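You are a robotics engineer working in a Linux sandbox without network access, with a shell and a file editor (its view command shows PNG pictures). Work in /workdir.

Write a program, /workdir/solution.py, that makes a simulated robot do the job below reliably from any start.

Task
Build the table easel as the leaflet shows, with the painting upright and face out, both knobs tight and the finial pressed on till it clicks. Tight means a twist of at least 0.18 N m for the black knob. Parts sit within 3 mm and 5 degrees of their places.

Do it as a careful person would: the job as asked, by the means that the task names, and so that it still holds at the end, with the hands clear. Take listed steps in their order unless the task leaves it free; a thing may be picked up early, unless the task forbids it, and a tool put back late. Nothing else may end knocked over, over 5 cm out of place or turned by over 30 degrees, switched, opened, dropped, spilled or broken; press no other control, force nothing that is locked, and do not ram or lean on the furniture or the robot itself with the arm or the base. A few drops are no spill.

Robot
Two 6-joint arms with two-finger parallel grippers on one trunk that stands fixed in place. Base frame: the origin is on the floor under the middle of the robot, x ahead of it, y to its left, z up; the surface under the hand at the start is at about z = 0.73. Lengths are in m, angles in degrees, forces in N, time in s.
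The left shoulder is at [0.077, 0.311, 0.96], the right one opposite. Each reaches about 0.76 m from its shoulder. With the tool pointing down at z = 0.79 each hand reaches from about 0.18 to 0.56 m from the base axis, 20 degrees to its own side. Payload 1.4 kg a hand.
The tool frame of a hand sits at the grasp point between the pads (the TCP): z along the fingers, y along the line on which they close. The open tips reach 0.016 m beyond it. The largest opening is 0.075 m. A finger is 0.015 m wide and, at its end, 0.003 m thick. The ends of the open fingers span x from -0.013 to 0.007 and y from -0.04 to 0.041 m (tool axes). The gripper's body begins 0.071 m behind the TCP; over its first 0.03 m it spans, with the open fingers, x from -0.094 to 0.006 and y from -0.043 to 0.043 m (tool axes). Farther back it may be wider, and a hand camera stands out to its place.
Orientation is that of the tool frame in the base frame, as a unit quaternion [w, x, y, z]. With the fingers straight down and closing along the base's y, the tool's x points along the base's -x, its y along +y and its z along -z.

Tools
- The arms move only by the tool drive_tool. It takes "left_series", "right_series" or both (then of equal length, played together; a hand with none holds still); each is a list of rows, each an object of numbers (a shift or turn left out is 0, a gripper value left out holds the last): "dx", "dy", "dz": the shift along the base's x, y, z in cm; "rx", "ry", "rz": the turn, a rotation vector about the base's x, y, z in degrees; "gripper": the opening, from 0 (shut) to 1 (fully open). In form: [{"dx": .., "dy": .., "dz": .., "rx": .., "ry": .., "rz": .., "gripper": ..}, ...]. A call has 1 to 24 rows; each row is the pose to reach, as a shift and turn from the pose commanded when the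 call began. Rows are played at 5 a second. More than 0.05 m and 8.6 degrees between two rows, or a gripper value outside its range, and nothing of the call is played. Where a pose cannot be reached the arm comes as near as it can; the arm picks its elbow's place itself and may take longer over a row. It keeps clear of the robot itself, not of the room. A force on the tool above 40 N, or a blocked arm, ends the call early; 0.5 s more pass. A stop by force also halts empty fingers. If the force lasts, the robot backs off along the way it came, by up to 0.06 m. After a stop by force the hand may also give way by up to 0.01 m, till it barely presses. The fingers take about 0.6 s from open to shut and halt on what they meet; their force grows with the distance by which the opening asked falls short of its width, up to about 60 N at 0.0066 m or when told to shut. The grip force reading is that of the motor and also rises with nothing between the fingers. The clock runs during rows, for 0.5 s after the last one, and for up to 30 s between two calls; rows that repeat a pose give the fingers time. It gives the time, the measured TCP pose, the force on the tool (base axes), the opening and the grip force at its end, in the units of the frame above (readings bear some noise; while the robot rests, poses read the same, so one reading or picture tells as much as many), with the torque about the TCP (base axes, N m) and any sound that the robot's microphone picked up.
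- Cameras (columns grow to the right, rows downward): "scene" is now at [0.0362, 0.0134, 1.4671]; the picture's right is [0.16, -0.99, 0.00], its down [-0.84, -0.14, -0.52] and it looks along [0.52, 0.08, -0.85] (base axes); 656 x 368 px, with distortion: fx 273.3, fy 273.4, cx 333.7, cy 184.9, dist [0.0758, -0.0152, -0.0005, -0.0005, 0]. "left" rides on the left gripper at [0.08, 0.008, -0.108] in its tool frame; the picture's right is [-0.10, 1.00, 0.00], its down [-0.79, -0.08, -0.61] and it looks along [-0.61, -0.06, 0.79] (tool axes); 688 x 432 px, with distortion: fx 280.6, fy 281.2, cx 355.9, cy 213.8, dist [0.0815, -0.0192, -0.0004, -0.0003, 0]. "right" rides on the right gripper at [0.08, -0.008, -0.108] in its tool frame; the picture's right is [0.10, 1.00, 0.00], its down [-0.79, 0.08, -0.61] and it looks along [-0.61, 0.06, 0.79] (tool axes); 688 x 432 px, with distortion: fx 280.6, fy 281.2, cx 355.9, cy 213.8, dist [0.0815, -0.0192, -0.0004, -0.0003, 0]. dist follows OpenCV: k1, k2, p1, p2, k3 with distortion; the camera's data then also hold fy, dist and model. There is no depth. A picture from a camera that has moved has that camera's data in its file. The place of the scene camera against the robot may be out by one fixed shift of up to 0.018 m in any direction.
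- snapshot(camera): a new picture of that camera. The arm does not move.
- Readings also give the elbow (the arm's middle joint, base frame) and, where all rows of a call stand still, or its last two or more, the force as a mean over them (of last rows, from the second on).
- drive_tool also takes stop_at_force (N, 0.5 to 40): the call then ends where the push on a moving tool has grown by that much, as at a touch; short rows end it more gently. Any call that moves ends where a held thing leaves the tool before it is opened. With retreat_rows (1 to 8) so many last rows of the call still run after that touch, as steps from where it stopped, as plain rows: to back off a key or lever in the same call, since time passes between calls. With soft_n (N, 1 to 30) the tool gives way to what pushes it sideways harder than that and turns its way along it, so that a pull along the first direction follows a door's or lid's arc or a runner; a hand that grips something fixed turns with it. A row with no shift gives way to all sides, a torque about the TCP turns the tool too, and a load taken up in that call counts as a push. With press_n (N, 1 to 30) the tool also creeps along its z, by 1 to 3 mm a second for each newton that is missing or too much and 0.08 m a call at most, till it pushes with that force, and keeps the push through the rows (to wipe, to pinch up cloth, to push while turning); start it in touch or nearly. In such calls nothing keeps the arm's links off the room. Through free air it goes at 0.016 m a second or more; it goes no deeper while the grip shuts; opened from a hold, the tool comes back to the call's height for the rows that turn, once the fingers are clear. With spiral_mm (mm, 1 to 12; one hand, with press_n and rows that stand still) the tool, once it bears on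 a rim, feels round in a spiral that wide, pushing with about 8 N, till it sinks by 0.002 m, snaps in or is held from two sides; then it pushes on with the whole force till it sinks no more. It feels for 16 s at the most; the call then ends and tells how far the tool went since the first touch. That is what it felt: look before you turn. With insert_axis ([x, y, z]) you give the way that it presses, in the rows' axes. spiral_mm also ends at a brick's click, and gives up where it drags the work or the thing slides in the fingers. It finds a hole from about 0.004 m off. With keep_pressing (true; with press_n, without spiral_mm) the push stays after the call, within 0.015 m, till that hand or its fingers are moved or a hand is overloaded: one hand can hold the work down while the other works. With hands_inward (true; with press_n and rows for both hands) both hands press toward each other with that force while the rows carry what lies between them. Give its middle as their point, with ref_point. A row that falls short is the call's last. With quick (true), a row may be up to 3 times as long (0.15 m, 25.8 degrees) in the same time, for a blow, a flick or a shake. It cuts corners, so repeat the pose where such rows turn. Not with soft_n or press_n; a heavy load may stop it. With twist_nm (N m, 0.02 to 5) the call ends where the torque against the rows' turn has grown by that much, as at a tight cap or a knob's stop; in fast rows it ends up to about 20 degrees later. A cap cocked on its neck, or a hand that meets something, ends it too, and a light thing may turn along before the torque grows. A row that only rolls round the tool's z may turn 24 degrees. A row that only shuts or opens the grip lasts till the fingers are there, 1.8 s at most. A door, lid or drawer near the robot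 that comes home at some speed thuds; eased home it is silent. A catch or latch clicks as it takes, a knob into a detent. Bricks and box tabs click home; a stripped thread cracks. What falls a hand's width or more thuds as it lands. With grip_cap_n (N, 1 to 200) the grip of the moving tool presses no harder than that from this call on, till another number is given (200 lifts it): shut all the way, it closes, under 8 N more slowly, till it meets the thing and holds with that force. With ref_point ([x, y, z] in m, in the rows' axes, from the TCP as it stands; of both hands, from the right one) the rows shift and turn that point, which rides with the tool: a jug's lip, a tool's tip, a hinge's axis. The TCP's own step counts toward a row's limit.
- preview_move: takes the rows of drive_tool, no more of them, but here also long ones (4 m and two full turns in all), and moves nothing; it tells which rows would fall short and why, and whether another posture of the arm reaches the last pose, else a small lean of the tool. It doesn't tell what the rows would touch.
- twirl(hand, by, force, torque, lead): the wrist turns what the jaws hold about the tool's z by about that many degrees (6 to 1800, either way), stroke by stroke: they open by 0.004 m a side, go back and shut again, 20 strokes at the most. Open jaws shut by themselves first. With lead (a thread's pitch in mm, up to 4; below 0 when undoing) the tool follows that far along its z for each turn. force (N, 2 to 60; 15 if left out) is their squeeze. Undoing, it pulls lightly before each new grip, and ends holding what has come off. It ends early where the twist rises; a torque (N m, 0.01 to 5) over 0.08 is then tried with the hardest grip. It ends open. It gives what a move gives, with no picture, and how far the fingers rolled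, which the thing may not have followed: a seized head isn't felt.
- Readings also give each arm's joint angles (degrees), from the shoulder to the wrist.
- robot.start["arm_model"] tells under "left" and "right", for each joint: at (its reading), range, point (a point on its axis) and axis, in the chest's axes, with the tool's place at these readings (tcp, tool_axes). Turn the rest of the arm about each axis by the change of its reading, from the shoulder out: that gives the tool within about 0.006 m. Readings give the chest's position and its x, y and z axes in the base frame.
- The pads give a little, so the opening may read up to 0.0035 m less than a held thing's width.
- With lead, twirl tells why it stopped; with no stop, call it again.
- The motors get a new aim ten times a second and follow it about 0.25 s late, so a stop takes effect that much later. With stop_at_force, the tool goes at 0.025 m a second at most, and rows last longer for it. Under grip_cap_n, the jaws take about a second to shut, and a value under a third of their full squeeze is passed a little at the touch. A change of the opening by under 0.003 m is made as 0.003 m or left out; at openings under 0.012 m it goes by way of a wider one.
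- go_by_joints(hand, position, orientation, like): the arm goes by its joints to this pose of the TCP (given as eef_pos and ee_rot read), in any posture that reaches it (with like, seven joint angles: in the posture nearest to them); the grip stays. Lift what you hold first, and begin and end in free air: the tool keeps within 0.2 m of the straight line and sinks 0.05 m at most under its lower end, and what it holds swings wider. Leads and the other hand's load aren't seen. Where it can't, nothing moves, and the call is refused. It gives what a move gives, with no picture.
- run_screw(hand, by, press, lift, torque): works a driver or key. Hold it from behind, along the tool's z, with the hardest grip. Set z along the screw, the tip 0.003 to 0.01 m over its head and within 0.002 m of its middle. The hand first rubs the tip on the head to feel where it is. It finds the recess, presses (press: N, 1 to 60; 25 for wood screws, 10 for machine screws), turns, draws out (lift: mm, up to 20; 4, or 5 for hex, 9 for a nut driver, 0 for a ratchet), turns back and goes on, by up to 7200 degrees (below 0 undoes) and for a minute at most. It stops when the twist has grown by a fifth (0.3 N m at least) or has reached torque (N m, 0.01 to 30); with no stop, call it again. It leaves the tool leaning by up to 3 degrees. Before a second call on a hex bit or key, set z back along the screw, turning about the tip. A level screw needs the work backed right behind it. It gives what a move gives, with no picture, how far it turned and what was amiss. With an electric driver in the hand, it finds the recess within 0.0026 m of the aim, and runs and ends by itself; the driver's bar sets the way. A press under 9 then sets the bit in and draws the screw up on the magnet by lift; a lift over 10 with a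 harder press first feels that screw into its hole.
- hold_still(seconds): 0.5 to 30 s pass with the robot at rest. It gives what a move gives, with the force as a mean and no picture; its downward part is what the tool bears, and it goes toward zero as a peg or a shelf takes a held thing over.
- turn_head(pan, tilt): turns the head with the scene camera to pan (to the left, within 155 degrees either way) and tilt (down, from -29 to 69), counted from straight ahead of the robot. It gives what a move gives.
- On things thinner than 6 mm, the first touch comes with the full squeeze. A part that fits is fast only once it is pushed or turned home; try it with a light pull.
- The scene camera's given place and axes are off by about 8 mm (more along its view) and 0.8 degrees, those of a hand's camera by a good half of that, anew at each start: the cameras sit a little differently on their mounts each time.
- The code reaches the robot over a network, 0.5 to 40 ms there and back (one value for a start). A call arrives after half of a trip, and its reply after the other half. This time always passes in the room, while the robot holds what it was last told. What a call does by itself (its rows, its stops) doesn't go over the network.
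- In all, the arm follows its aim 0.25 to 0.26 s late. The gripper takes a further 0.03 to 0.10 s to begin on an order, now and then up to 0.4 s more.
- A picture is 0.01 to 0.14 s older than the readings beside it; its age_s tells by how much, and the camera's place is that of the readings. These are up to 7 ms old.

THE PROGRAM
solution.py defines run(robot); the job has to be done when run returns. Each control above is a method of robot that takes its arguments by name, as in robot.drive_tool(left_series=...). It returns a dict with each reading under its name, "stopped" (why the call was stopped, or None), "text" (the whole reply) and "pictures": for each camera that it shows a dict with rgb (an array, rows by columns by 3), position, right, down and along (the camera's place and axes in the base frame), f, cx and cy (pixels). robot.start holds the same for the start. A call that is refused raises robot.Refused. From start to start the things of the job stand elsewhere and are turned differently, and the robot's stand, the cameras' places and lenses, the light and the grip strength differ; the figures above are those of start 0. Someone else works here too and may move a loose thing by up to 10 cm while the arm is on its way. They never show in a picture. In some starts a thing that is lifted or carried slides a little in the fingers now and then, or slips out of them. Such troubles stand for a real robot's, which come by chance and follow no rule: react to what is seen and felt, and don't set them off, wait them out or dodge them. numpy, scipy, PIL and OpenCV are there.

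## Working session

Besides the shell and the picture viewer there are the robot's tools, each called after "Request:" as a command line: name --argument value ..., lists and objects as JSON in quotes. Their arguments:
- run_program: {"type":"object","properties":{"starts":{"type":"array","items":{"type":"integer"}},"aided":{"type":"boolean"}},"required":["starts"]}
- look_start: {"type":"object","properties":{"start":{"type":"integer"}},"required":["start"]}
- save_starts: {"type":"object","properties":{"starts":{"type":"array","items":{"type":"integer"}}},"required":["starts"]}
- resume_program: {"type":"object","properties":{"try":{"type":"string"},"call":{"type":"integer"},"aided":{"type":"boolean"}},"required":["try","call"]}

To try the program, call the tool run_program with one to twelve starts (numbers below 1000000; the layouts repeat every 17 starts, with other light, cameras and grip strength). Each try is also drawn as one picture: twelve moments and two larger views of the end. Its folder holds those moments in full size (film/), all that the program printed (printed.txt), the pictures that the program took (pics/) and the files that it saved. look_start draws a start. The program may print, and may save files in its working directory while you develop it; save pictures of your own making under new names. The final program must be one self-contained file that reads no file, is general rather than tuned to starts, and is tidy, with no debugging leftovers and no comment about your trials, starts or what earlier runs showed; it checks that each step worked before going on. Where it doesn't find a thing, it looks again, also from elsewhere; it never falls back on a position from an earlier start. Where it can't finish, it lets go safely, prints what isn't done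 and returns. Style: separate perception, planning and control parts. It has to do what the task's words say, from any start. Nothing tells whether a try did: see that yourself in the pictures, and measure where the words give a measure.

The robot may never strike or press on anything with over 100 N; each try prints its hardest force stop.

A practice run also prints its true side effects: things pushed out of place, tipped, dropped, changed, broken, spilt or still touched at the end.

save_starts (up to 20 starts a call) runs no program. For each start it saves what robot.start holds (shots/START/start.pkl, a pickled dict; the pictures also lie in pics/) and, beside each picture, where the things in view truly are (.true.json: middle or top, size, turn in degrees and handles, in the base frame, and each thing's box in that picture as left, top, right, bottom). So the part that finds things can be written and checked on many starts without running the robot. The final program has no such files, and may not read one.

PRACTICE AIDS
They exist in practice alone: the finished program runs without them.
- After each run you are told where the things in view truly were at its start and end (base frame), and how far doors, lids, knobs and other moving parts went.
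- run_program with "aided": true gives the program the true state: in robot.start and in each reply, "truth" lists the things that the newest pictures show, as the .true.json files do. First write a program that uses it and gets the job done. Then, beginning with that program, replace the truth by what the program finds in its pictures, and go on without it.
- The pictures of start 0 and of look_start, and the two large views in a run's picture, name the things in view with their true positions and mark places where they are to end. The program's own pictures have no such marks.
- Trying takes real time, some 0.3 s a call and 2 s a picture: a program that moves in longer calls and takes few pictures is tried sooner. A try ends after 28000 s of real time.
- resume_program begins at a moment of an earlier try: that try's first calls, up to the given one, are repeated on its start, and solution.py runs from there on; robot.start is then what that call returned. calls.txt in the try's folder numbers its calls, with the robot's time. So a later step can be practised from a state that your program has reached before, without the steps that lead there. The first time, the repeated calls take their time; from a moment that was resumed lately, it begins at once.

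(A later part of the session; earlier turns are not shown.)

```bash
cd /workdir && awk '/holding right knob/{f=1} f' runs/019_start6/printed.txt | grep -v "look\|truth black knob \[-6" | cut -c1-130 | awk 'NR<=75'
```

```text
1263.1 CHECKPOINT 701 holding right knob
1271.9   move to 20.0: height 19.0 off [[-0.4, -0.2, 0.0]] rot [-0. -0.  0.] sd 1.26 F [9.5, 4.2, 5.2]
1271.9   seen height 19.2 off [[-1.2, -0.9, 0.0]] rot [ 0.2  0.2 -0.1] sd 0.88 F [9.5, 4.2, 5.2]
1276.9   seen height 19.1 off [[-1.2, -1.1, 0.0]] rot [-0.   0.1 -0.1] sd 0.40 F [10.2, 4.6, 4.3]
1278.8   move to 14.0: height 14.0 off [[0.3, 0.6, -0.0]] rot [ 0.   0.  -0.1] sd 0.53 F [11.2, 6.2, 5.6]
1280.7   move to 4.0: height 7.9 off [[1.0, 1.3, -0.0]] rot [ 0.1 -0.2 -0.1] sd 0.62 F [10.6, 3.6, 5.7]
1280.7   seen height 8.2 off [[1.0, 1.8, -0.0]] rot [ 0.3 -0.2  0. ] sd 0.40 F [10.6, 3.6, 5.7]
1280.7 CHECKPOINT 711 knob on stud
1280.7 spins [   0. -114.] tilt 22.487032838483
1287.1   stroke [0.7 0.4 -0.5|-0.2 -0.1 0.2] T 0.11161418377891692 F [-6.4, -8.9, -7.1] 0.0261
1287.1   stroke 0 height 6.1 off [[-0.1, -0.3, 0.0]] rot [  -0.5   -0.5 -113.3] sd 0.88 F [-6.4, -8.9, -7.1]
1287.1   truth black knob [ 66.3   0.9 224.3] -168.0 10
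1294.1   stroke [0.4 -0.1 -0.2|-0.2 0.1 -0.1] T -0.05338710480836066 F [-11.5, -4.7, -6.3] 0.04
1301.2   stroke [-1.1 -1.2 1.4|-0.5 -0.0 0.4] T 0.18713374574354244 F [-5.0, -7.5, -0.3] 0.0267
1301.2   stroke 1 height 5.8 off [[-0.7, 0.7, -0.0]] rot [  -0.7   -0.1 -113.9] sd 0.99 F [-5.0, -7.5, -0.3]
1301.2   truth black knob [ 65.5   2.3 223.5] 79.0 11
1308.2   stroke [0.1 -0.7 0.6|-0.1 0.1 0.0] T -0.06368883151719722 F [-11.4, -3.9, -6.1] 0.0396
1315.2   stroke [-0.8 -1.4 2.1|-0.4 -0.3 0.2] T 0.1499975498409759 F [-5.4, -8.8, 0.0] 0.0265
1315.2   stroke 2 height 5.5 off [[-0.8, 0.8, -0.0]] rot [  -0.8   -0.5 -114. ] sd 1.08 F [-5.4, -8.8, 0.0]
1315.2   truth black knob [ 65.7   3.2 223.7] -34.0 11
1322.2   stroke [-1.1 -0.6 0.8|-0.1 0.0 0.0] T -0.05795737097313762 F [-11.5, -4.9, -6.1] 0.0395
1329.2   stroke [-1.3 -0.2 2.0|-0.3 -0.1 0.4] T 0.15257218745499013 F [-5.7, -8.4, 0.9] 0.0267
1329.2   stroke 3 height 5.1 off [[0.5, 0.8, -0.0]] rot [  -0.6   -0.4 -113.9] sd 1.17 F [-5.7, -8.4, 0.9]
1329.2   truth black knob [ 66.7   3.2 222.6] -149.0 11
1336.4   stroke [-1.4 -0.1 0.6|-0.2 0.3 -0.1] T -0.07544630972519244 F [-10.4, -5.0, -5.9] 0.0396
1343.3   stroke [-0.5 0.2 2.1|-0.4 -0.1 0.2] T 0.17751602973050007 F [-6.2, -8.9, -0.4] 0.0265
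1343.3   stroke 4 height 4.9 off [[0.7, 0.4, -0.0]] rot [  -0.4   -0.6 -113.7] sd 1.24 F [-6.2, -8.9, -0.4]
1343.3   truth black knob [ 64.7   3.6 222.7] 98.0 11
1350.4   stroke [-0.7 0.1 1.4|-0.0 0.2 0.1] T -0.05142870245981079 F [-11.3, -4.4, -6.2] 0.0395
1357.3   stroke [-0.8 -0.4 2.8|-0.2 -0.1 0.4] T 0.14916746818773988 F [-6.9, -8.4, -0.3] 0.026
1357.3   stroke 5 height 4.6 off [[0.3, 0.8, -0.0]] rot [  -0.2   -0.6 -113.7] sd 1.31 F [-6.9, -8.4, -0.3]
1357.3   truth black knob [ 64.7   3.6 222.7] -16.0 11
1364.4   stroke [-1.9 0.4 1.6|-0.3 0.2 0.1] T -0.08450669335256278 F [-10.1, -2.6, -4.9] 0.04
1371.5   stroke [-0.5 0.1 2.8|-0.4 0.0 0.6] T 0.13309147162514265 F [-6.2, -9.0, 0.1] 0.0267
1371.5   stroke 6 height 4.4 off [[0.5, 0.5, -0.0]] rot [  -0.1   -0.6 -113.2] sd 1.35 F [-6.2, -9.0, 0.1]
1371.5   truth black knob [ 64.7   3.8 221.7] -130.0 11
1378.6   stroke [-0.1 0.9 0.8|-0.2 0.3 -0.2] T -0.07283674559851695 F [-10.4, -5.4, -6.2] 0.0396
1385.5   stroke [-0.4 0.6 2.1|-0.2 0.1 0.5] T 0.1397232824802075 F [-5.8, -8.9, 0.0] 0.0264
1385.5   stroke 7 height 4.0 off [[0.6, 0.1, -0.0]] rot [  -0.    -0.7 -113.3] sd 1.37 F [-5.8, -8.9, 0.0]
1385.5   truth black knob [ 64.7   3.8 221.7] 117.0 11
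1392.6   stroke [-1.0 0.4 -0.1|-0.2 0.3 -0.1] T -0.07428592337454025 F [-10.9, -3.3, -5.3] 0.0404
1399.5   stroke [0.1 -0.6 1.2|-0.4 0.3 0.3] T 0.1852396553156712 F [-6.7, -9.1, -1.4] 0.0267
1399.5   stroke 8 height 3.6 off [[-0.7, 0.2, 0.0]] rot [  -0.2   -0.2 -113.7] sd 1.36 F [-6.7, -9.1, -1.4]
1399.5   truth black knob [ 63.5   3.  221.6] 3.0 11
1406.6   stroke [-0.3 -0.3 0.7|-0.1 0.3 0.1] T -0.08051108010797642 F [-11.0, -4.2, -5.4] 0.0396
1413.5   stroke [-0.6 -0.4 1.9|-0.4 0.3 0.3] T 0.169976645219572 F [-5.9, -9.2, 0.0] 0.026
1413.5   stroke 9 height 3.4 off [[-0.4, 0.6, -0.0]] rot [  -0.1   -0.4 -113.7] sd 1.38 F [-5.9, -9.2, 0.0]
1413.5   truth black knob [ 64.7   3.8 221.7] -111.0 11
1420.8   stroke [-0.1 -0.5 0.4|0.0 0.2 0.0] T -0.13146061265045594 F [-8.8, -3.8, -5.3] 0.04
1427.8   stroke [-0.7 -0.3 1.7|-0.6 0.2 0.5] T 0.166391101346848 F [-6.4, -8.2, 0.0] 0.0267
1427.8   stroke 10 height 3.1 off [[-0.2, 0.5, -0.0]] rot [  -0.2   -0.5 -113.5] sd 1.38 F [-6.4, -8.2, 0.0]
1427.8   truth black knob [ 64.5   3.  220.6] 136.0 11
1434.8   stroke [0.3 0.5 0.9|0.0 0.2 -0.2] T -0.10672198955866799 F [-10.6, -4.0, -5.5] 0.0396
1441.8   stroke [-0.4 -0.0 2.7|-0.4 -0.2 0.6] T 0.17345117494894463 F [-4.7, -7.1, 0.0] 0.0263
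1441.8   stroke 11 height 2.9 off [[0.4, 0.4, -0.0]] rot [  -0.2   -1.  -113.4] sd 1.42 F [-4.7, -7.1, 0.0]
1441.8   truth black knob [ 64.7   4.  220.7] 22.0 11
1448.8   stroke [-0.3 -0.9 0.7|-0.2 0.2 0.1] T -0.09319267440826672 F [-11.3, -4.3, -6.0] 0.0403
1455.8   stroke [-0.6 -0.1 1.7|-0.7 0.0 0.4] T 0.14022947791354667 F [-5.9, -7.4, -0.6] 0.0267
1455.8   stroke 12 height 2.4 off [[0.0, 0.5, -0.0]] rot [  -0.5   -0.4 -113.6] sd 1.36 F [-5.9, -7.4, -0.6]
1455.8   truth black knob [ 65.7   3.8 220.7] -92.0 11
1462.9   stroke [-0.3 0.2 0.3|-0.2 0.5 0.1] T -0.02184037426046346 F [-10.2, -2.9, -4.5] 0.0396
1470.2   stroke [-0.4 0.1 1.7|-0.3 -0.2 0.3] T 0.17892924001276794 F [-5.9, -8.2, 0.0] 0.0263
1470.2   stroke 13 height 2.1 off [[0.0, 0.2, -0.0]] rot [  -0.5   -0.9 -113.5] sd 1.37 F [-5.9, -8.2, 0.0]
1470.2   truth black knob [ 64.5   3.2 219.6] 155.0 11
1477.3   stroke [-0.9 -0.4 -0.9|0.0 0.2 0.0] T -0.07133208101533937 F [-11.3, -4.3, -6.2] 0.0402
1484.2   stroke [-0.9 -0.3 1.0|-0.4 0.1 0.6] T 0.16263518453787912 F [-6.3, -8.3, -0.1] 0.0267
1484.2   stroke 14 height 1.6 off [[-0.2, 0.8, -0.0]] rot [  -0.6   -0.2 -113.5] sd 1.35 F [-6.3, -8.3, -0.1]
1484.2   truth black knob [ 64.7   4.1 219.8] 41.0 11
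1491.3   stroke [-0.6 -1.0 0.4|-0.0 0.2 0.2] T -0.06598250102987474 F [-10.5, -3.3, -6.1] 0.0396
1498.3   stroke [-0.8 -0.3 1.8|-0.3 0.1 0.4] T 0.17710831683979672 F [-6.6, -8.7, 0.0] 0.026
1498.3   stroke 15 height 1.3 off [[-0.2, 0.7, -0.0]] rot [  -0.5   -0.5 -113.6] sd 1.34 F [-6.6, -8.7, 0.0]
1498.3   truth black knob [ 64.7   4.1 219.8] -73.0 11
1505.3   stroke [-1.4 -0.1 -0.2|-0.0 0.4 0.0] T -0.09206802053708234 F [-8.6, -2.5, -3.4] 0.04
1512.3   stroke [-1.1 0.1 1.4|-0.3 0.2 0.7] T 0.19978985291216558 F [-4.5, -7.1, 0.6] 0.0263
1512.3   stroke 16 height 1.0 off [[0.3, 0.6, -0.0]] rot [  -0.4   -0.4 -113.4] sd 1.33 F [-4.5, -7.1, 0.6]
```

```bash
cd /workdir && ls -la dev dev/src && wc -l dev/src/*.py && ls runs
```

```text
dev:
total 1924
drwxr-xr-x 4 agent agent   4096 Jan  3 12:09 .
drwxr-xr-x 8 agent agent   4096 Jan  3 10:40 ..
drwxr-xr-x 2 agent agent   4096 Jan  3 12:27 __pycache__
-rw-r--r-- 1 agent agent   1926 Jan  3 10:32 arm0.py
-rw-r--r-- 1 agent agent   2567 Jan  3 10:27 armfit.py
-rw-r--r-- 1 agent agent   1681 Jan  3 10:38 armfit2.py
-rw-r--r-- 1 agent agent   1029 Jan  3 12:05 ba0.py
-rw-r--r-- 1 agent agent   3682 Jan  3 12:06 ba1.py
-rw-r--r-- 1 agent agent    921 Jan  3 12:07 ba2.py
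-rw-r--r-- 1 agent agent   1423 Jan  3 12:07 ba3.py
-rw-r--r-- 1 agent agent 176931 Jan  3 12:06 ba_015_start0.pkl
-rw-r--r-- 1 agent agent 420103 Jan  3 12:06 ba_017_start4.pkl
-rw-r--r-- 1 agent agent    950 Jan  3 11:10 build.py
-rw-r--r-- 1 agent agent    938 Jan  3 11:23 dbg1.py
-rw-r--r-- 1 agent agent    645 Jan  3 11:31 dbg2.py
-rw-r--r-- 1 agent agent   3629 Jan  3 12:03 devtail.py
-rw-r--r-- 1 agent agent   2037 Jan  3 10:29 dimfit.py
-rw-r--r-- 1 agent agent   3415 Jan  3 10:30 dimfit2.py
-rw-r--r-- 1 agent agent   4545 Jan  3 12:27 exp1.py
-rw-r--r-- 1 agent agent  16750 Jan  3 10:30 fit.pkl
-rw-r--r-- 1 agent agent   1205 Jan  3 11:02 fr2.py
-rw-r--r-- 1 agent agent    404 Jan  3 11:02 fr3.py
-rw-r--r-- 1 agent agent    916 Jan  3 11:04 fr4.py
-rw-r--r-- 1 agent agent    940 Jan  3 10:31 fric.py
-rw-r--r-- 1 agent agent   1356 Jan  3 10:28 gauge.py
-rw-r--r-- 1 agent agent   1950 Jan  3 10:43 gripfit.py
-rw-r--r-- 1 agent agent   3514 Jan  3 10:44 gripfit2.py
-rw-r--r-- 1 agent agent   1988 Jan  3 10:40 gripviews.json
-rw-r--r-- 1 agent agent   1969 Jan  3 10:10 kin.py
-rw-r--r-- 1 agent agent    809 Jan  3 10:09 kin0.py
-rw-r--r-- 1 agent agent    808 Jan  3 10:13 leaf.py
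-rw-r--r-- 1 agent agent 123497 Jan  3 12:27 lib.py
-rw-r--r-- 1 agent agent   1120 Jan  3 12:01 lk.py
-rw-r--r-- 1 agent agent   3642 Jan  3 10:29 models0.py
-rw-r--r-- 1 agent agent    477 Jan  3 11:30 mv.py
-rw-r--r-- 1 agent agent   1905 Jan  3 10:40 plan_grip.py
-rw-r--r-- 1 agent agent   1060 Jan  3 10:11 plan_views.py
-rw-r--r-- 1 agent agent   2212 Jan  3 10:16 plan_views2.py
-rw-r--r-- 1 agent agent    228 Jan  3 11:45 r1.py
-rw-r--r-- 1 agent agent    664 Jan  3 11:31 r2.py
-rw-r--r-- 1 agent agent   2720 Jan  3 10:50 reach.py
-rw-r--r-- 1 agent agent   1540 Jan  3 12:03 replay0.py
-rw-r--r-- 1 agent agent   2420 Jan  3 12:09 replay1.py
-rw-r--r-- 1 agent agent    788 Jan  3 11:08 rt1.py
-rw-r--r-- 1 agent agent   4430 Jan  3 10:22 sfm.py
-rw-r--r-- 1 agent agent 987584 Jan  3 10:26 sfm_008_start0.pkl
-rw-r--r-- 1 agent agent    643 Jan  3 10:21 sheet.py
-rw-r--r-- 1 agent agent   1451 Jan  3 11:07 site1.py
-rw-r--r-- 1 agent agent    580 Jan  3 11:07 site2.py
-rw-r--r-- 1 agent agent    705 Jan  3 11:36 site3.py
drwxr-xr-x 2 agent agent   4096 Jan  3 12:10 src
-rw-r--r-- 1 agent agent   1307 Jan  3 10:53 t1.py
-rw-r--r-- 1 agent agent    495 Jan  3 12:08 t2.py
-rw-r--r-- 1 agent agent   2715 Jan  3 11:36 tools.py
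-rw-r--r-- 1 agent agent    946 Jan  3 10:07 util.py
-rw-r--r-- 1 agent agent   8375 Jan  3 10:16 views.json
-rw-r--r-- 1 agent agent    469 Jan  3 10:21 zoom.py

dev/src:
total 148
drwxr-xr-x 2 agent agent  4096 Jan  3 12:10 .
drwxr-xr-x 4 agent agent  4096 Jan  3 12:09 ..
-rw-r--r-- 1 agent agent  2949 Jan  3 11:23 a_geometry.py
-rw-r--r-- 1 agent agent  7768 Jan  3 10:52 b_shapes.py
-rw-r--r-- 1 agent agent  8112 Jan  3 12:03 c1_parts.py
-rw-r--r-- 1 agent agent  7851 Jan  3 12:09 c2_robot.py
-rw-r--r-- 1 agent agent  2041 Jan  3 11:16 c3_steps.py
-rw-r--r-- 1 agent agent 12780 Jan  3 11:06 d_edges.py
-rw-r--r-- 1 agent agent    96 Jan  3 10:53 e_colours.py
-rw-r--r-- 1 agent agent 10178 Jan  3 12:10 f1_world.py
-rw-r--r-- 1 agent agent 13359 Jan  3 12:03 f2_view.py
-rw-r--r-- 1 agent agent  4049 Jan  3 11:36 h_space.py
-rw-r--r-- 1 agent agent  7111 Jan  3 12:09 i_motion.py
-rw-r--r-- 1 agent agent 12152 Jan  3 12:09 j_routes.py
-rw-r--r-- 1 agent agent  5200 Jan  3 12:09 j_site.py
-rw-r--r-- 1 agent agent  7058 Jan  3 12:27 k_rig.py
-rw-r--r-- 1 agent agent  7495 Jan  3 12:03 l_skills.py
-rw-r--r-- 1 agent agent 11649 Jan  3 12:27 m_fitting.py
   127 dev/src/a_geometry.py
   162 dev/src/b_shapes.py
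   168 dev/src/c1_parts.py
   166 dev/src/c2_robot.py
    46 dev/src/c3_steps.py
   248 dev/src/d_edges.py
     2 dev/src/e_colours.py
   245 dev/src/f1_world.py
   253 dev/src/f2_view.py
    85 dev/src/h_space.py
   137 dev/src/i_motion.py
   228 dev/src/j_routes.py
    86 dev/src/j_site.py
   131 dev/src/k_rig.py
   138 dev/src/l_skills.py
   243 dev/src/m_fitting.py
  2465 total
002_start0
003_start0
004_start0
005_start0
005_start1
006_start0
007_start0
008_start0
009_start0
009_start1
010_start1
011_start0
012_start0
013_start0
014_start0
015_start0
016_start0
017_start4
018_start1
018_start2
019_start1
019_start6
019_start7
```

```bash
cd /workdir/dev && cat src/a_geometry.py src/b_shapes.py src/c1_parts.py src/c3_steps.py
```

```text
import functools
import itertools
import math
from dataclasses import dataclass, field

import cv2
import numpy as np
from scipy.linalg import block_diag
from scipy.spatial import ConvexHull, cKDTree
from scipy.spatial.transform import Rotation

# ======================================================================
# Geometry: poses are 4 x 4 matrices, lengths in m, angles in radians
# ======================================================================

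MM = 0.001
DEG = math.pi / 180
X, Y, Z = np.eye(3)


def unit(v):
    v = np.asarray(v, float)
    return v / np.maximum(np.linalg.norm(v, axis=-1, keepdims=True), 1e-12)


def pose(R=None, p=(0, 0, 0)):
    T = np.eye(4)
    if R is not None:
        T[:3, :3] = R
    T[:3, 3] = p
    return T


def shift(x=0.0, y=0.0, z=0.0):
    return pose(None, (x, y, z))


def turn(rotvec):
    return pose(cv2.Rodrigues(np.asarray(rotvec, float))[0])


def turn_x(a):
    c, s = math.cos(a), math.sin(a)
    return np.array([[1, 0, 0, 0], [0, c, -s, 0], [0, s, c, 0], [0, 0, 0, 1]])


def turn_y(a):
    c, s = math.cos(a), math.sin(a)
    return np.array([[c, 0, s, 0], [0, 1, 0, 0], [-s, 0, c, 0], [0, 0, 0, 1]])


def turn_z(a):
    c, s = math.cos(a), math.sin(a)
    return np.array([[c, -s, 0, 0], [s, c, 0, 0], [0, 0, 1, 0], [0, 0, 0, 1]])


def inverse(T):
    return np.linalg.inv(T)


def apply(T, points):
    return np.asarray(points, float) @ T[:3, :3].T + T[:3, 3]


def transform_each(T, points):
    return np.einsum("nij,nj->ni", T[:, :3, :3], points) + T[:, :3, 3]


def rotvec(T):
    return Rotation.from_matrix(T[:3, :3]).as_rotvec()


def nudge(delta):
    """The pose of a small step: three shifts, then a rotation vector."""
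    T = turn(delta[3:6])
    T[:3, 3] = delta[:3]
    return T


def step_between(A, B):
    """The step, in A's own axes, that leads from pose A to pose B."""
    D = inverse(A) @ B
    return np.r_[D[:3, 3], rotvec(D)]


def blend(A, B, t):
    return A @ nudge(step_between(A, B) * t)


def skew(v):
    return np.array([[0, -v[2], v[1]], [v[2], 0, -v[0]], [-v[1], v[0], 0]])


def adjoint(T):
    """Maps a step in T's own axes to the same motion in the outer axes."""
    R = T[:3, :3]
    A = np.zeros((6, 6))
    A[:3, :3] = A[3:, 3:] = R
    A[:3, 3:] = skew(T[:3, 3]) @ R
    return A


def frame(z, x_hint, p=(0, 0, 0)):
    """The pose (or poses) with this z axis whose x axis is nearest to x_hint."""
    z = unit(z)
    y = unit(np.cross(z, x_hint))
    T = np.zeros(y.shape[:-1] + (4, 4)) + np.eye(4)
    T[..., :3, 0], T[..., :3, 1], T[..., :3, 2], T[..., :3, 3] = np.cross(y, z), y, z, p
    return T


def angle_between(a, b):
    return math.acos(min(1.0, max(-1.0, float(unit(a) @ unit(b)))))


def heading(T):
    return math.atan2(T[1, 0], T[0, 0])


def wrap(a):
    return (a + math.pi) % (2 * math.pi) - math.pi


def from_quaternion(q, p):
    return pose(Rotation.from_quat([q[1], q[2], q[3], q[0]]).as_matrix(), p)


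# ======================================================================
# Shapes: the edges that a camera sees, and the convex solids that hide them
# ======================================================================

COLOURS = ("beech", "birch", "walnut", "brass", "black", "canvas", "sky", "field", "table", "other")


def rectangle(width, depth, z, x=0.0, y=0.0):
    return np.array([[x + i * width / 2, y + j * depth / 2, z]
                     for i, j in ((1, -1), (1, 1), (-1, 1), (-1, -1))]) * MM


def circle(diameter, z, x=0.0, y=0.0, sides=24):
    a = np.arange(sides) * 2 * math.pi / sides
    r = diameter / 2 * (1 + (math.pi / sides) ** 2 / 3)
    return np.c_[x + r * np.cos(a), y + r * np.sin(a), np.full(sides, z)] * MM


def hull_planes(points):
    planes = ConvexHull(points).equations
    return planes[np.unique(planes.round(5), axis=0, return_index=True)[1]]


@dataclass(eq=False)
class Solid:
    """A convex piece: its corners, the planes that bound it, and those of its holes."""
    corners: np.ndarray
    planes: np.ndarray
    holes: list


class Shape:
    """A part's model. Its pieces are given as stacks of rings, in mm."""

    def __init__(self):
        self.start, self.end = np.zeros((0, 3)), np.zeros((0, 3))
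        self.face_a, self.face_b = np.zeros((0, 3)), np.zeros((0, 3))
        self.sharp, self.line = np.zeros(0, bool), np.zeros(0, int)
        self.trust = np.zeros(0)
        self.solids = []
        self.corners, self.middle, self.radius = np.zeros((0, 3)), np.zeros(3), 0.0
        self.skin, self.skin_normal, self.skin_colour = np.zeros((0, 3)), np.zeros((0, 3)), np.zeros(0, int)

    def _edges(self, start, end, face_a, face_b, sharp, trust, one_line):
        n = len(start)
        first = self.line.max() + 1 if len(self.line) else 0
        self.start, self.end = np.r_[self.start, start], np.r_[self.end, end]
        self.face_a = np.r_[self.face_a, np.broadcast_to(face_a, (n, 3))]
        self.face_b = np.r_[self.face_b, np.broadcast_to(face_b, (n, 3))]
        self.sharp = np.r_[self.sharp, np.broadcast_to(sharp, n)]
        self.trust = np.r_[self.trust, np.broadcast_to(trust, n)]
        self.line = np.r_[self.line, first + (np.arange(n) * 4 // n if one_line else np.arange(n))]

    @staticmethod
    def _sides(lower, upper):
        return unit(np.cross(np.roll(lower + upper, -1, 0) - lower - upper, upper - lower))

    def _cover(self, points, colour, count=360):
        """Strews points of one colour evenly over a convex piece."""
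        hull = ConvexHull(points)
        a, b, c = points[hull.simplices].transpose(1, 0, 2)
        area = np.cumsum(np.linalg.norm(np.cross(b - a, c - a), axis=1))
        k = np.arange(count)
        facet = np.searchsorted(area, (k + 0.5) / count * area[-1])
        u, v = np.sqrt(k * 0.7549 % 1)[:, None], (k * 0.5698 % 1)[:, None]
        self.skin = np.r_[self.skin, (1 - u) * a[facet] + u * (1 - v) * b[facet] + u * v * c[facet]]
        self.skin_normal = np.r_[self.skin_normal, hull.equations[facet, :3]]
        self.skin_colour = np.r_[self.skin_colour, np.full(count, COLOURS.index(colour))]

    def paint(self, colour, low, high):
        """Gives the skin within a box (mm) another colour, or none."""
        inside = np.all((self.skin >= np.multiply(low, MM)) & (self.skin <= np.multiply(high, MM)), axis=1)
        self.skin_colour[inside] = COLOURS.index(colour) if colour else -1
        return self

    def body(self, rings, colour=None, at=np.eye(4), ends=(1, 1), trust=1.0):
        """A convex piece; `ends` tells how far to trust its two end rims."""
        rings = [apply(at, r) for r in rings]
        is_round = len(rings[0]) > 4
        sides = [self._sides(a, b) for a, b in zip(rings, rings[1:])]
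        for a, b, n in zip(rings, rings[1:], sides):
            self._edges(a, b, np.roll(n, 1, 0), n, not is_round, trust, is_round)
        faces = [-at[:3, 2]] + sides + [at[:3, 2]]
        rims = [ends[0]] + [1] * (len(rings) - 2) + [ends[1]]
        for ring, a, b, rim in zip(rings, faces, faces[1:], rims):
            if np.any(rim):
                crease = np.sum(a * b * np.ones_like(ring), axis=1) < math.cos(50 * DEG)
                self._edges(ring, np.roll(ring, -1, 0), a, b, crease, np.multiply(rim, trust), is_round)
        points = np.concatenate([r[::2] if is_round else r for r in rings])
        self.solids.append(Solid(points, hull_planes(points), []))
        self.corners = np.r_[self.corners, points]
        self.middle = (self.corners.min(0) + self.corners.max(0)) / 2
        self.radius = np.linalg.norm(self.corners - self.middle, axis=1).max()
        if colour:
            self._cover(points, colour)
        return self

    def hole(self, lower, upper, at=np.eye(4), open_ends=(True, True)):
        """A hole through the last piece."""
        lower, upper = apply(at, lower), apply(at, upper)
        wall = -self._sides(lower, upper)
        for ring, out, is_open in zip((lower, upper), (-at[:3, 2], at[:3, 2]), open_ends):
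            if is_open:
                self._edges(ring, np.roll(ring, -1, 0), wall, out, True, 1.0, len(ring) > 4)
        every = 2 if len(lower) > 4 else 1
        planes = hull_planes(np.r_[lower[::every], upper[::every]])
        self.solids[-1].holes.append(planes)
        self.skin_colour[np.all(self.skin @ planes[:, :3].T + planes[:, 3] < MM, axis=1)] = -1
        return self

    def mark(self, ring, trust=1.0):
        """A flat outline on an upward face."""
        self._edges(ring, np.roll(ring, -1, 0), Z, Z, True, trust, False)
        return self

    def block(self, width, depth, z0, z1, x=0.0, y=0.0, **options):
        return self.body([rectangle(width, depth, z, x, y) for z in (z0, z1)], **options)

    def lathe(self, profile, **options):
        return self.body([circle(d, z) for z, d in profile], **options)

    def slot(self, width, depth, z0, z1, x=0.0, **options):
        return self.hole(rectangle(width, depth, z0, x), rectangle(width, depth, z1, x), **options)

    def bore(self, diameter, z0, z1, x=0.0, **options):
        return self.hole(circle(diameter, z0, x), circle(diameter, z1, x), **options)

    def balls(self):
        """Balls (x, y, z, radius) that roughly fill the shape."""
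        balls = []
        for solid in self.solids:
            low, high = solid.corners.min(0), solid.corners.max(0)
            radius = (high - low).min() / 2
            counts = np.ceil((high - low - 2 * radius) / max(1.5 * radius, 12 * MM) - 1e-6).astype(int) + 1
            axes = [np.linspace(a + radius, b - radius, n) for a, b, n in zip(low, high, counts)]
            balls += [(*centre, radius) for centre in itertools.product(*axes)]
        return np.array(balls)

    def hides(self, eye, points):
        """Which of the points (own axes) lie behind this shape, seen from the eye."""
        rays = points - eye
        reach = np.linalg.norm(rays, axis=1)
        hidden = np.zeros(len(points), bool)

        def span(planes, rays, enter, leave):
            slope = rays @ planes[:, :3].T
            slope[np.abs(slope) < 1e-12] = 1e-12
            t = -(planes[:, :3] @ eye + planes[:, 3]) / slope
            return (np.maximum(enter, np.where(slope < 0, t, -np.inf).max(1)),
                    np.minimum(leave, np.where(slope > 0, t, np.inf).min(1)))

        for solid in self.solids:
            enter, leave = span(solid.planes, rays, 0.0, 1.0)
            inside = leave - enter
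            hit = np.flatnonzero(inside > 0)
            for hole in solid.holes if len(hit) else ():
                a, b = span(hole, rays[hit], enter[hit], leave[hit])
                inside[hit] -= np.maximum(b - a, 0)
            hidden |= inside * reach > 0.6 * MM
        return hidden


# ======================================================================
# The easel's parts: their shapes, how they rest, and where to grip them
# ======================================================================

TABLE_Z = 0.73
PITCH = 66
# The frame of the easel in that of its base: on top of the beam, z along the bars, -y to the front.
EASEL = shift(0, 7.4 * MM, 47.3 * MM) @ turn_x(-10 * DEG)


def at_mm(x=0.0, y=0.0, z=0.0):
    return shift(x * MM, y * MM, z * MM)


@dataclass(eq=False)
class Kind:
    """What is known of one kind of part.

    It may be put down in the first `steady` ones of its `rests`. Each grip is (middle in mm, closing axis, width in mm, cost).
    """
    name: str
    shape: Shape
    rests: list = field(default_factory=lambda: [np.eye(4)])
    twins: list = field(default_factory=lambda: [np.eye(4)])
    is_round: bool = False
    grips: list = field(default_factory=list)
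    mass: float = 0.0
    steady: int = 1
    squeeze: float = 0.02

    def __post_init__(self):
        self.balls = self.shape.balls()
        self.rests = [self.set_down(rest) for rest in self.rests]

    @property
    def lies_flat(self):
        return self.name in ("base", "tray", "board")

    @property
    def passable(self):
        """Whether two hands can hold it at once."""
        return self.shape.radius > 18 * MM and self.mass < 0.3

    def set_down(self, T):
        """That attitude, with the middle over the origin and the lowest point at z = 0."""
        middle = apply(T, self.shape.middle)
        return shift(-middle[0], -middle[1], -apply(T, self.shape.corners)[:, 2].min()) @ T

    def alike(self, step=15 * DEG):
        """The motions that leave the part looking as it did."""
        spins = [turn_z(a) for a in np.arange(0, 2 * math.pi - 1e-6, step)] if self.is_round else [np.eye(4)]
        return np.array([twin @ spin for twin in self.twins for spin in spins])


def make_base():
    shape = Shape().block(200, 170, 0, 13.6, colour="walnut", ends=(0.3, 0.5), trust=0.6)
    shape.mark(rectangle(100.4, 14.3, 13.9, 0, -66)).paint(None, (-53, -76, 10), (53, -56, 15))
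    shape.paint("brass", (-48, -72, 10), (48, -60, 15))
    shape.block(188, 42, -42, 0, colour="beech", at=EASEL, ends=(0, 1))
    for x, width in ((-PITCH, 22.4), (0, 26.3), (PITCH, 22.4)):
        shape.slot(width, 16.3, -32, 0, x, at=EASEL, open_ends=(False, True))
    grips = [(apply(EASEL, (x * MM, 0, -13 * MM)) / MM, EASEL[:3, 1], 42, abs(x) / 25) for x in range(-40, 41, 20)]
    return Kind("base", shape, grips=grips, mass=0.45)


def make_bar(name, width, length, tip_diameter, total):
    shape = Shape().body([rectangle(width - 3, 12.8, 0), rectangle(width, 15.8, 3), rectangle(width, 15.8, length - 6.7),
                          rectangle(width - 6.1, 10, length)], "beech")
    if name == "upright":
        shape.bore(10.3, -7.9, 7.9, at=at_mm(z=54) @ turn_x(90 * DEG))
    shape.lathe([(length, tip_diameter), (total - 1.2, tip_diameter), (total, tip_diameter - 2.4)], ends=(0, 1))
    grips = [((0, 0, z), axis, across, abs(z - 105) / 50)
             for z in range(75, 181, 15) for axis, across in ((X, width), (Y, 16))]
    return Kind(name, shape,
                rests=[turn_x(90 * DEG), turn_y(90 * DEG)], twins=[np.eye(4), turn_z(math.pi)], grips=grips, mass=0.06, steady=2)


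def make_peg():
    shape = Shape().lathe([(-24, 6.6), (-22.5, 9.6), (22.5, 9.6), (24, 6.6)], colour="walnut")
    grips = [((0, 0, z), X, 9.7, cost) for z, cost in ((-21, 0.4), (-18, 0), (-14, 0), (0, 0))]
    return Kind("peg", shape, rests=[turn_x(90 * DEG)],
                twins=[np.eye(4), turn_x(math.pi)], is_round=True, grips=grips)


def make_ledge():
    shape = Shape().block(188, 50, 0, 13.8, y=-8, colour="beech", ends=(1, [1, 1, 1, 0]))
    for x, width in ((-PITCH, 23.2), (0, 27.2), (PITCH, 23.2)):
        shape.slot(width, 17.2, 0, 13.8, x)
    shape.block(188, 6, 13.8, 20.5, y=-30, ends=(0, 1), trust=0.6)
    grips = [((x, -8, 8), Y, 50, abs(x) / 40) for x in range(-60, 61, 20)]
    grips += [((x, -28, 10.3), Z, 20.6, 0.3 + abs(x) / 40) for x in range(-60, 61, 30)]
    grips += [((x, 6, 7), Z, 14, 0.8) for x in (-33, 33)]
    return Kind("ledge", shape,
                rests=[np.eye(4), turn_x(90 * DEG), turn_x(-90 * DEG), turn_x(171 * DEG)], grips=grips, mass=0.08, steady=3)


def make_painting():
    shape = Shape().block(170, 15.7, 0, 110, colour="canvas", ends=(0.3, 1))
    shape.paint(None, (-86, -9, -1), (86, -7.5, 111))
    shape.paint("sky", (-86, -9, 80), (30, -7.5, 108)).paint("field", (-86, -9, 2), (86, -7.5, 32))
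    grips = [((x, 0, 99), Y, 16, abs(x) / 50) for x in range(-70, 71, 14)]
    grips += [((x, 0, z), Y, 16, 2.0) for x in (-74, 74) for z in (30, 55, 80)]
    grips += [((x, 0, 11), Y, 16, 2.0) for x in (-40, 0, 40)]
    return Kind("painting", shape,
                rests=[np.eye(4), turn_x(-90 * DEG), turn_x(90 * DEG)], grips=grips, mass=0.06, squeeze=4 * MM)


def make_holder():
    shape = Shape().block(47.8, 49.8, 0, 13.8, y=-8, colour="walnut", ends=([1, 1, 1, 0], 1)).slot(27.2, 17.2, 0, 13.8)
    shape.block(47.5, 5.8, -5.8, 0, y=-30, ends=(1, 0), trust=0.6)
    grips = [((0, y, 7), X, 48, abs(y + 8) / 30) for y in (-22, -8, 6)]
    grips += [((x, -8, 7), Y, 50, abs(x) / 30) for x in (-12, 0, 12)]
    return Kind("holder", shape,
                rests=[turn_y(math.pi), turn_x(-8 * DEG), turn_x(90 * DEG), turn_y(90 * DEG), turn_y(-90 * DEG)],
                grips=grips, mass=0.02, steady=5)


def make_rail():
    shape = Shape().block(172, 31.9, -6.9, 6.9, colour="beech").slot(27.2, 17.2, -6.9, 6.9)
    shape.bore(7.3, -6.9, 6.9, PITCH).bore(7.3, -6.9, 6.9, -PITCH)
    grips = [((x, 0, 0), Y, 32, x / 40) for x in (0, 20, 40, 60)] + [((x, 0, 0), Z, 14, 1.0) for x in (33,)]
    return Kind("rail", shape, rests=[np.eye(4), turn_x(90 * DEG)],
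                twins=[np.eye(4), turn_z(math.pi), turn_x(math.pi), turn_y(math.pi)], grips=grips, mass=0.05)


def make_collar():
    shape = Shape().lathe([(-4.5, 19.9), (4.5, 19.9)], colour="brass").bore(6.7, -4.5, 4.5)
    return Kind("collar", shape, rests=[np.eye(4), turn_x(90 * DEG)],
                twins=[np.eye(4), turn_x(math.pi)], is_round=True,
                grips=[((0, 0, z), X, 20, z / 5) for z in (0, 1.5, 3)] + [((0, 0, 0), Z, 9, 1.0)], mass=0.02)


def make_knob():
    shape = Shape().lathe([(0, 27.7), (14, 27.7), (15.5, 24.7)], colour="black")
    return Kind("knob", shape, rests=[np.eye(4), turn_x(math.pi), turn_x(90 * DEG)],
                is_round=True, grips=[((0, 0, 8), X, 28, 0), ((0, 0, 8), Z, 16, 1.0)], mass=0.01, steady=2)


def make_finial():
    shape = Shape().lathe([(0, 18), (11.6, 18), (13.9, 13.9)], colour="walnut", ends=(1, 0))
    shape.lathe([(13.9, 13.9), (22, 23.4), (27.2, 23.4), (30.6, 19.7), (36.8, 4.3)], colour="walnut", ends=(0, 1))
    return Kind("finial", shape, rests=[np.eye(4), turn_x(82 * DEG)],
                is_round=True, grips=[((0, 0, 24.5), X, 23.6, 0), ((0, 0, 6), X, 18, 0.2)], mass=0.01)


def make_tray():
    shape = Shape().block(300, 290, 0, 5.9, colour="birch", ends=(0.3, 1))
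    for y in (-35, 35):
        shape.block(300, 9.8, 5.9, 14, y=y, ends=(0, 1), trust=0.4)
    return Kind("tray", shape, twins=[np.eye(4), turn_z(math.pi)])


def make_board():
    """The fittings board, with the pegs' cradles at -y and the painting's blocks at +x."""
    shape = Shape().block(280, 290, 0, 5.8, colour="birch", ends=(0.3, 1))
    for x, side in itertools.product((-100, -50), (-7, 7)):
        shape.block(3, 20, 5.8, 19, x + side, -100, trust=0)
    for y, side in itertools.product((-45, 45), (-12, 12)):
        shape.block(6, 20, 5.8, 34, 100 + side, y, trust=0)
    return Kind("board", shape)


KINDS = {kind.name: kind for kind in (
    make_base(), make_bar("upright", 22, 219, 5.8, 250), make_bar("mast", 26, 241, 8, 252), make_peg(), make_ledge(),
    make_painting(), make_holder(), make_rail(), make_collar(), make_knob(), make_finial(), make_tray(), make_board())}
HOW_MANY = {name: 2 if name in ("upright", "peg", "collar", "knob") else 1 for name in KINDS}


# ======================================================================
# The leaflet: which part goes where, in the easel's axes
# ======================================================================

@dataclass(eq=False)
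class Step:
    """A part comes from direction `out`; its `tips` meet the `hosts`, and `travel` later it is let go at `release`."""
    name: str
    kind: Kind
    place: np.ndarray
    hosts: tuple = ()
    travel: float = 0.0
    tips: np.ndarray = None
    out: np.ndarray = None
    release: np.ndarray = None

    def lifted(self, height):
        return shift(*self.out * height) @ (self.place if self.release is None else self.release)


def leaflet():
    steps = [Step("base", KINDS["base"], inverse(EASEL))]

    def add(name, place, hosts, travel, tips=((0, 0, 0),), out=Z):
        steps.append(Step(name, KINDS[name.split()[-1]], place, tuple(hosts), travel * MM, np.multiply(tips, MM), out))
        return steps[-1]

    sides = {"left": -PITCH, "right": PITCH}
    mast = add("mast", at_mm(z=-32), steps[:1], 32)
    uprights = [add(f"{side} upright", at_mm(x, 0, -32), steps[:1], 32) for side, x in sides.items()]
    for (side, x), upright in zip(sides.items(), uprights):
        add(f"{side} peg", at_mm(x, 0, 22) @ turn_x(-90 * DEG), [upright], 32, [(0, 0, 24)], -Y)
    ledge = add("ledge", at_mm(z=27), uprights, 193, [(x, 0, 0) for x in sides.values()])
    painting = add("painting", at_mm(0, -16, 41), [ledge], 7, [(-85, -8, 0), (85, -8, 0)])
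    painting.release = at_mm(0, -25, 41) @ turn_x(10 * DEG) @ at_mm(0, 8, 0)
    add("holder", at_mm(z=151), [mast], 69)
    add("rail", at_mm(z=194), uprights, 31, [(x, 0, -7) for x in sides.values()])
    for (side, x), upright in zip(sides.items(), uprights):
        add(f"{side} collar", at_mm(x, 0, 205.5), [upright], 17, [(0, 0, -4.5)])
    for (side, x), upright in zip(sides.items(), uprights):
        add(f"{side} knob", at_mm(x, 0, 210), [upright], 8)
    add("finial", at_mm(z=209), [mast], 11)
    return steps


STEPS = leaflet()
```

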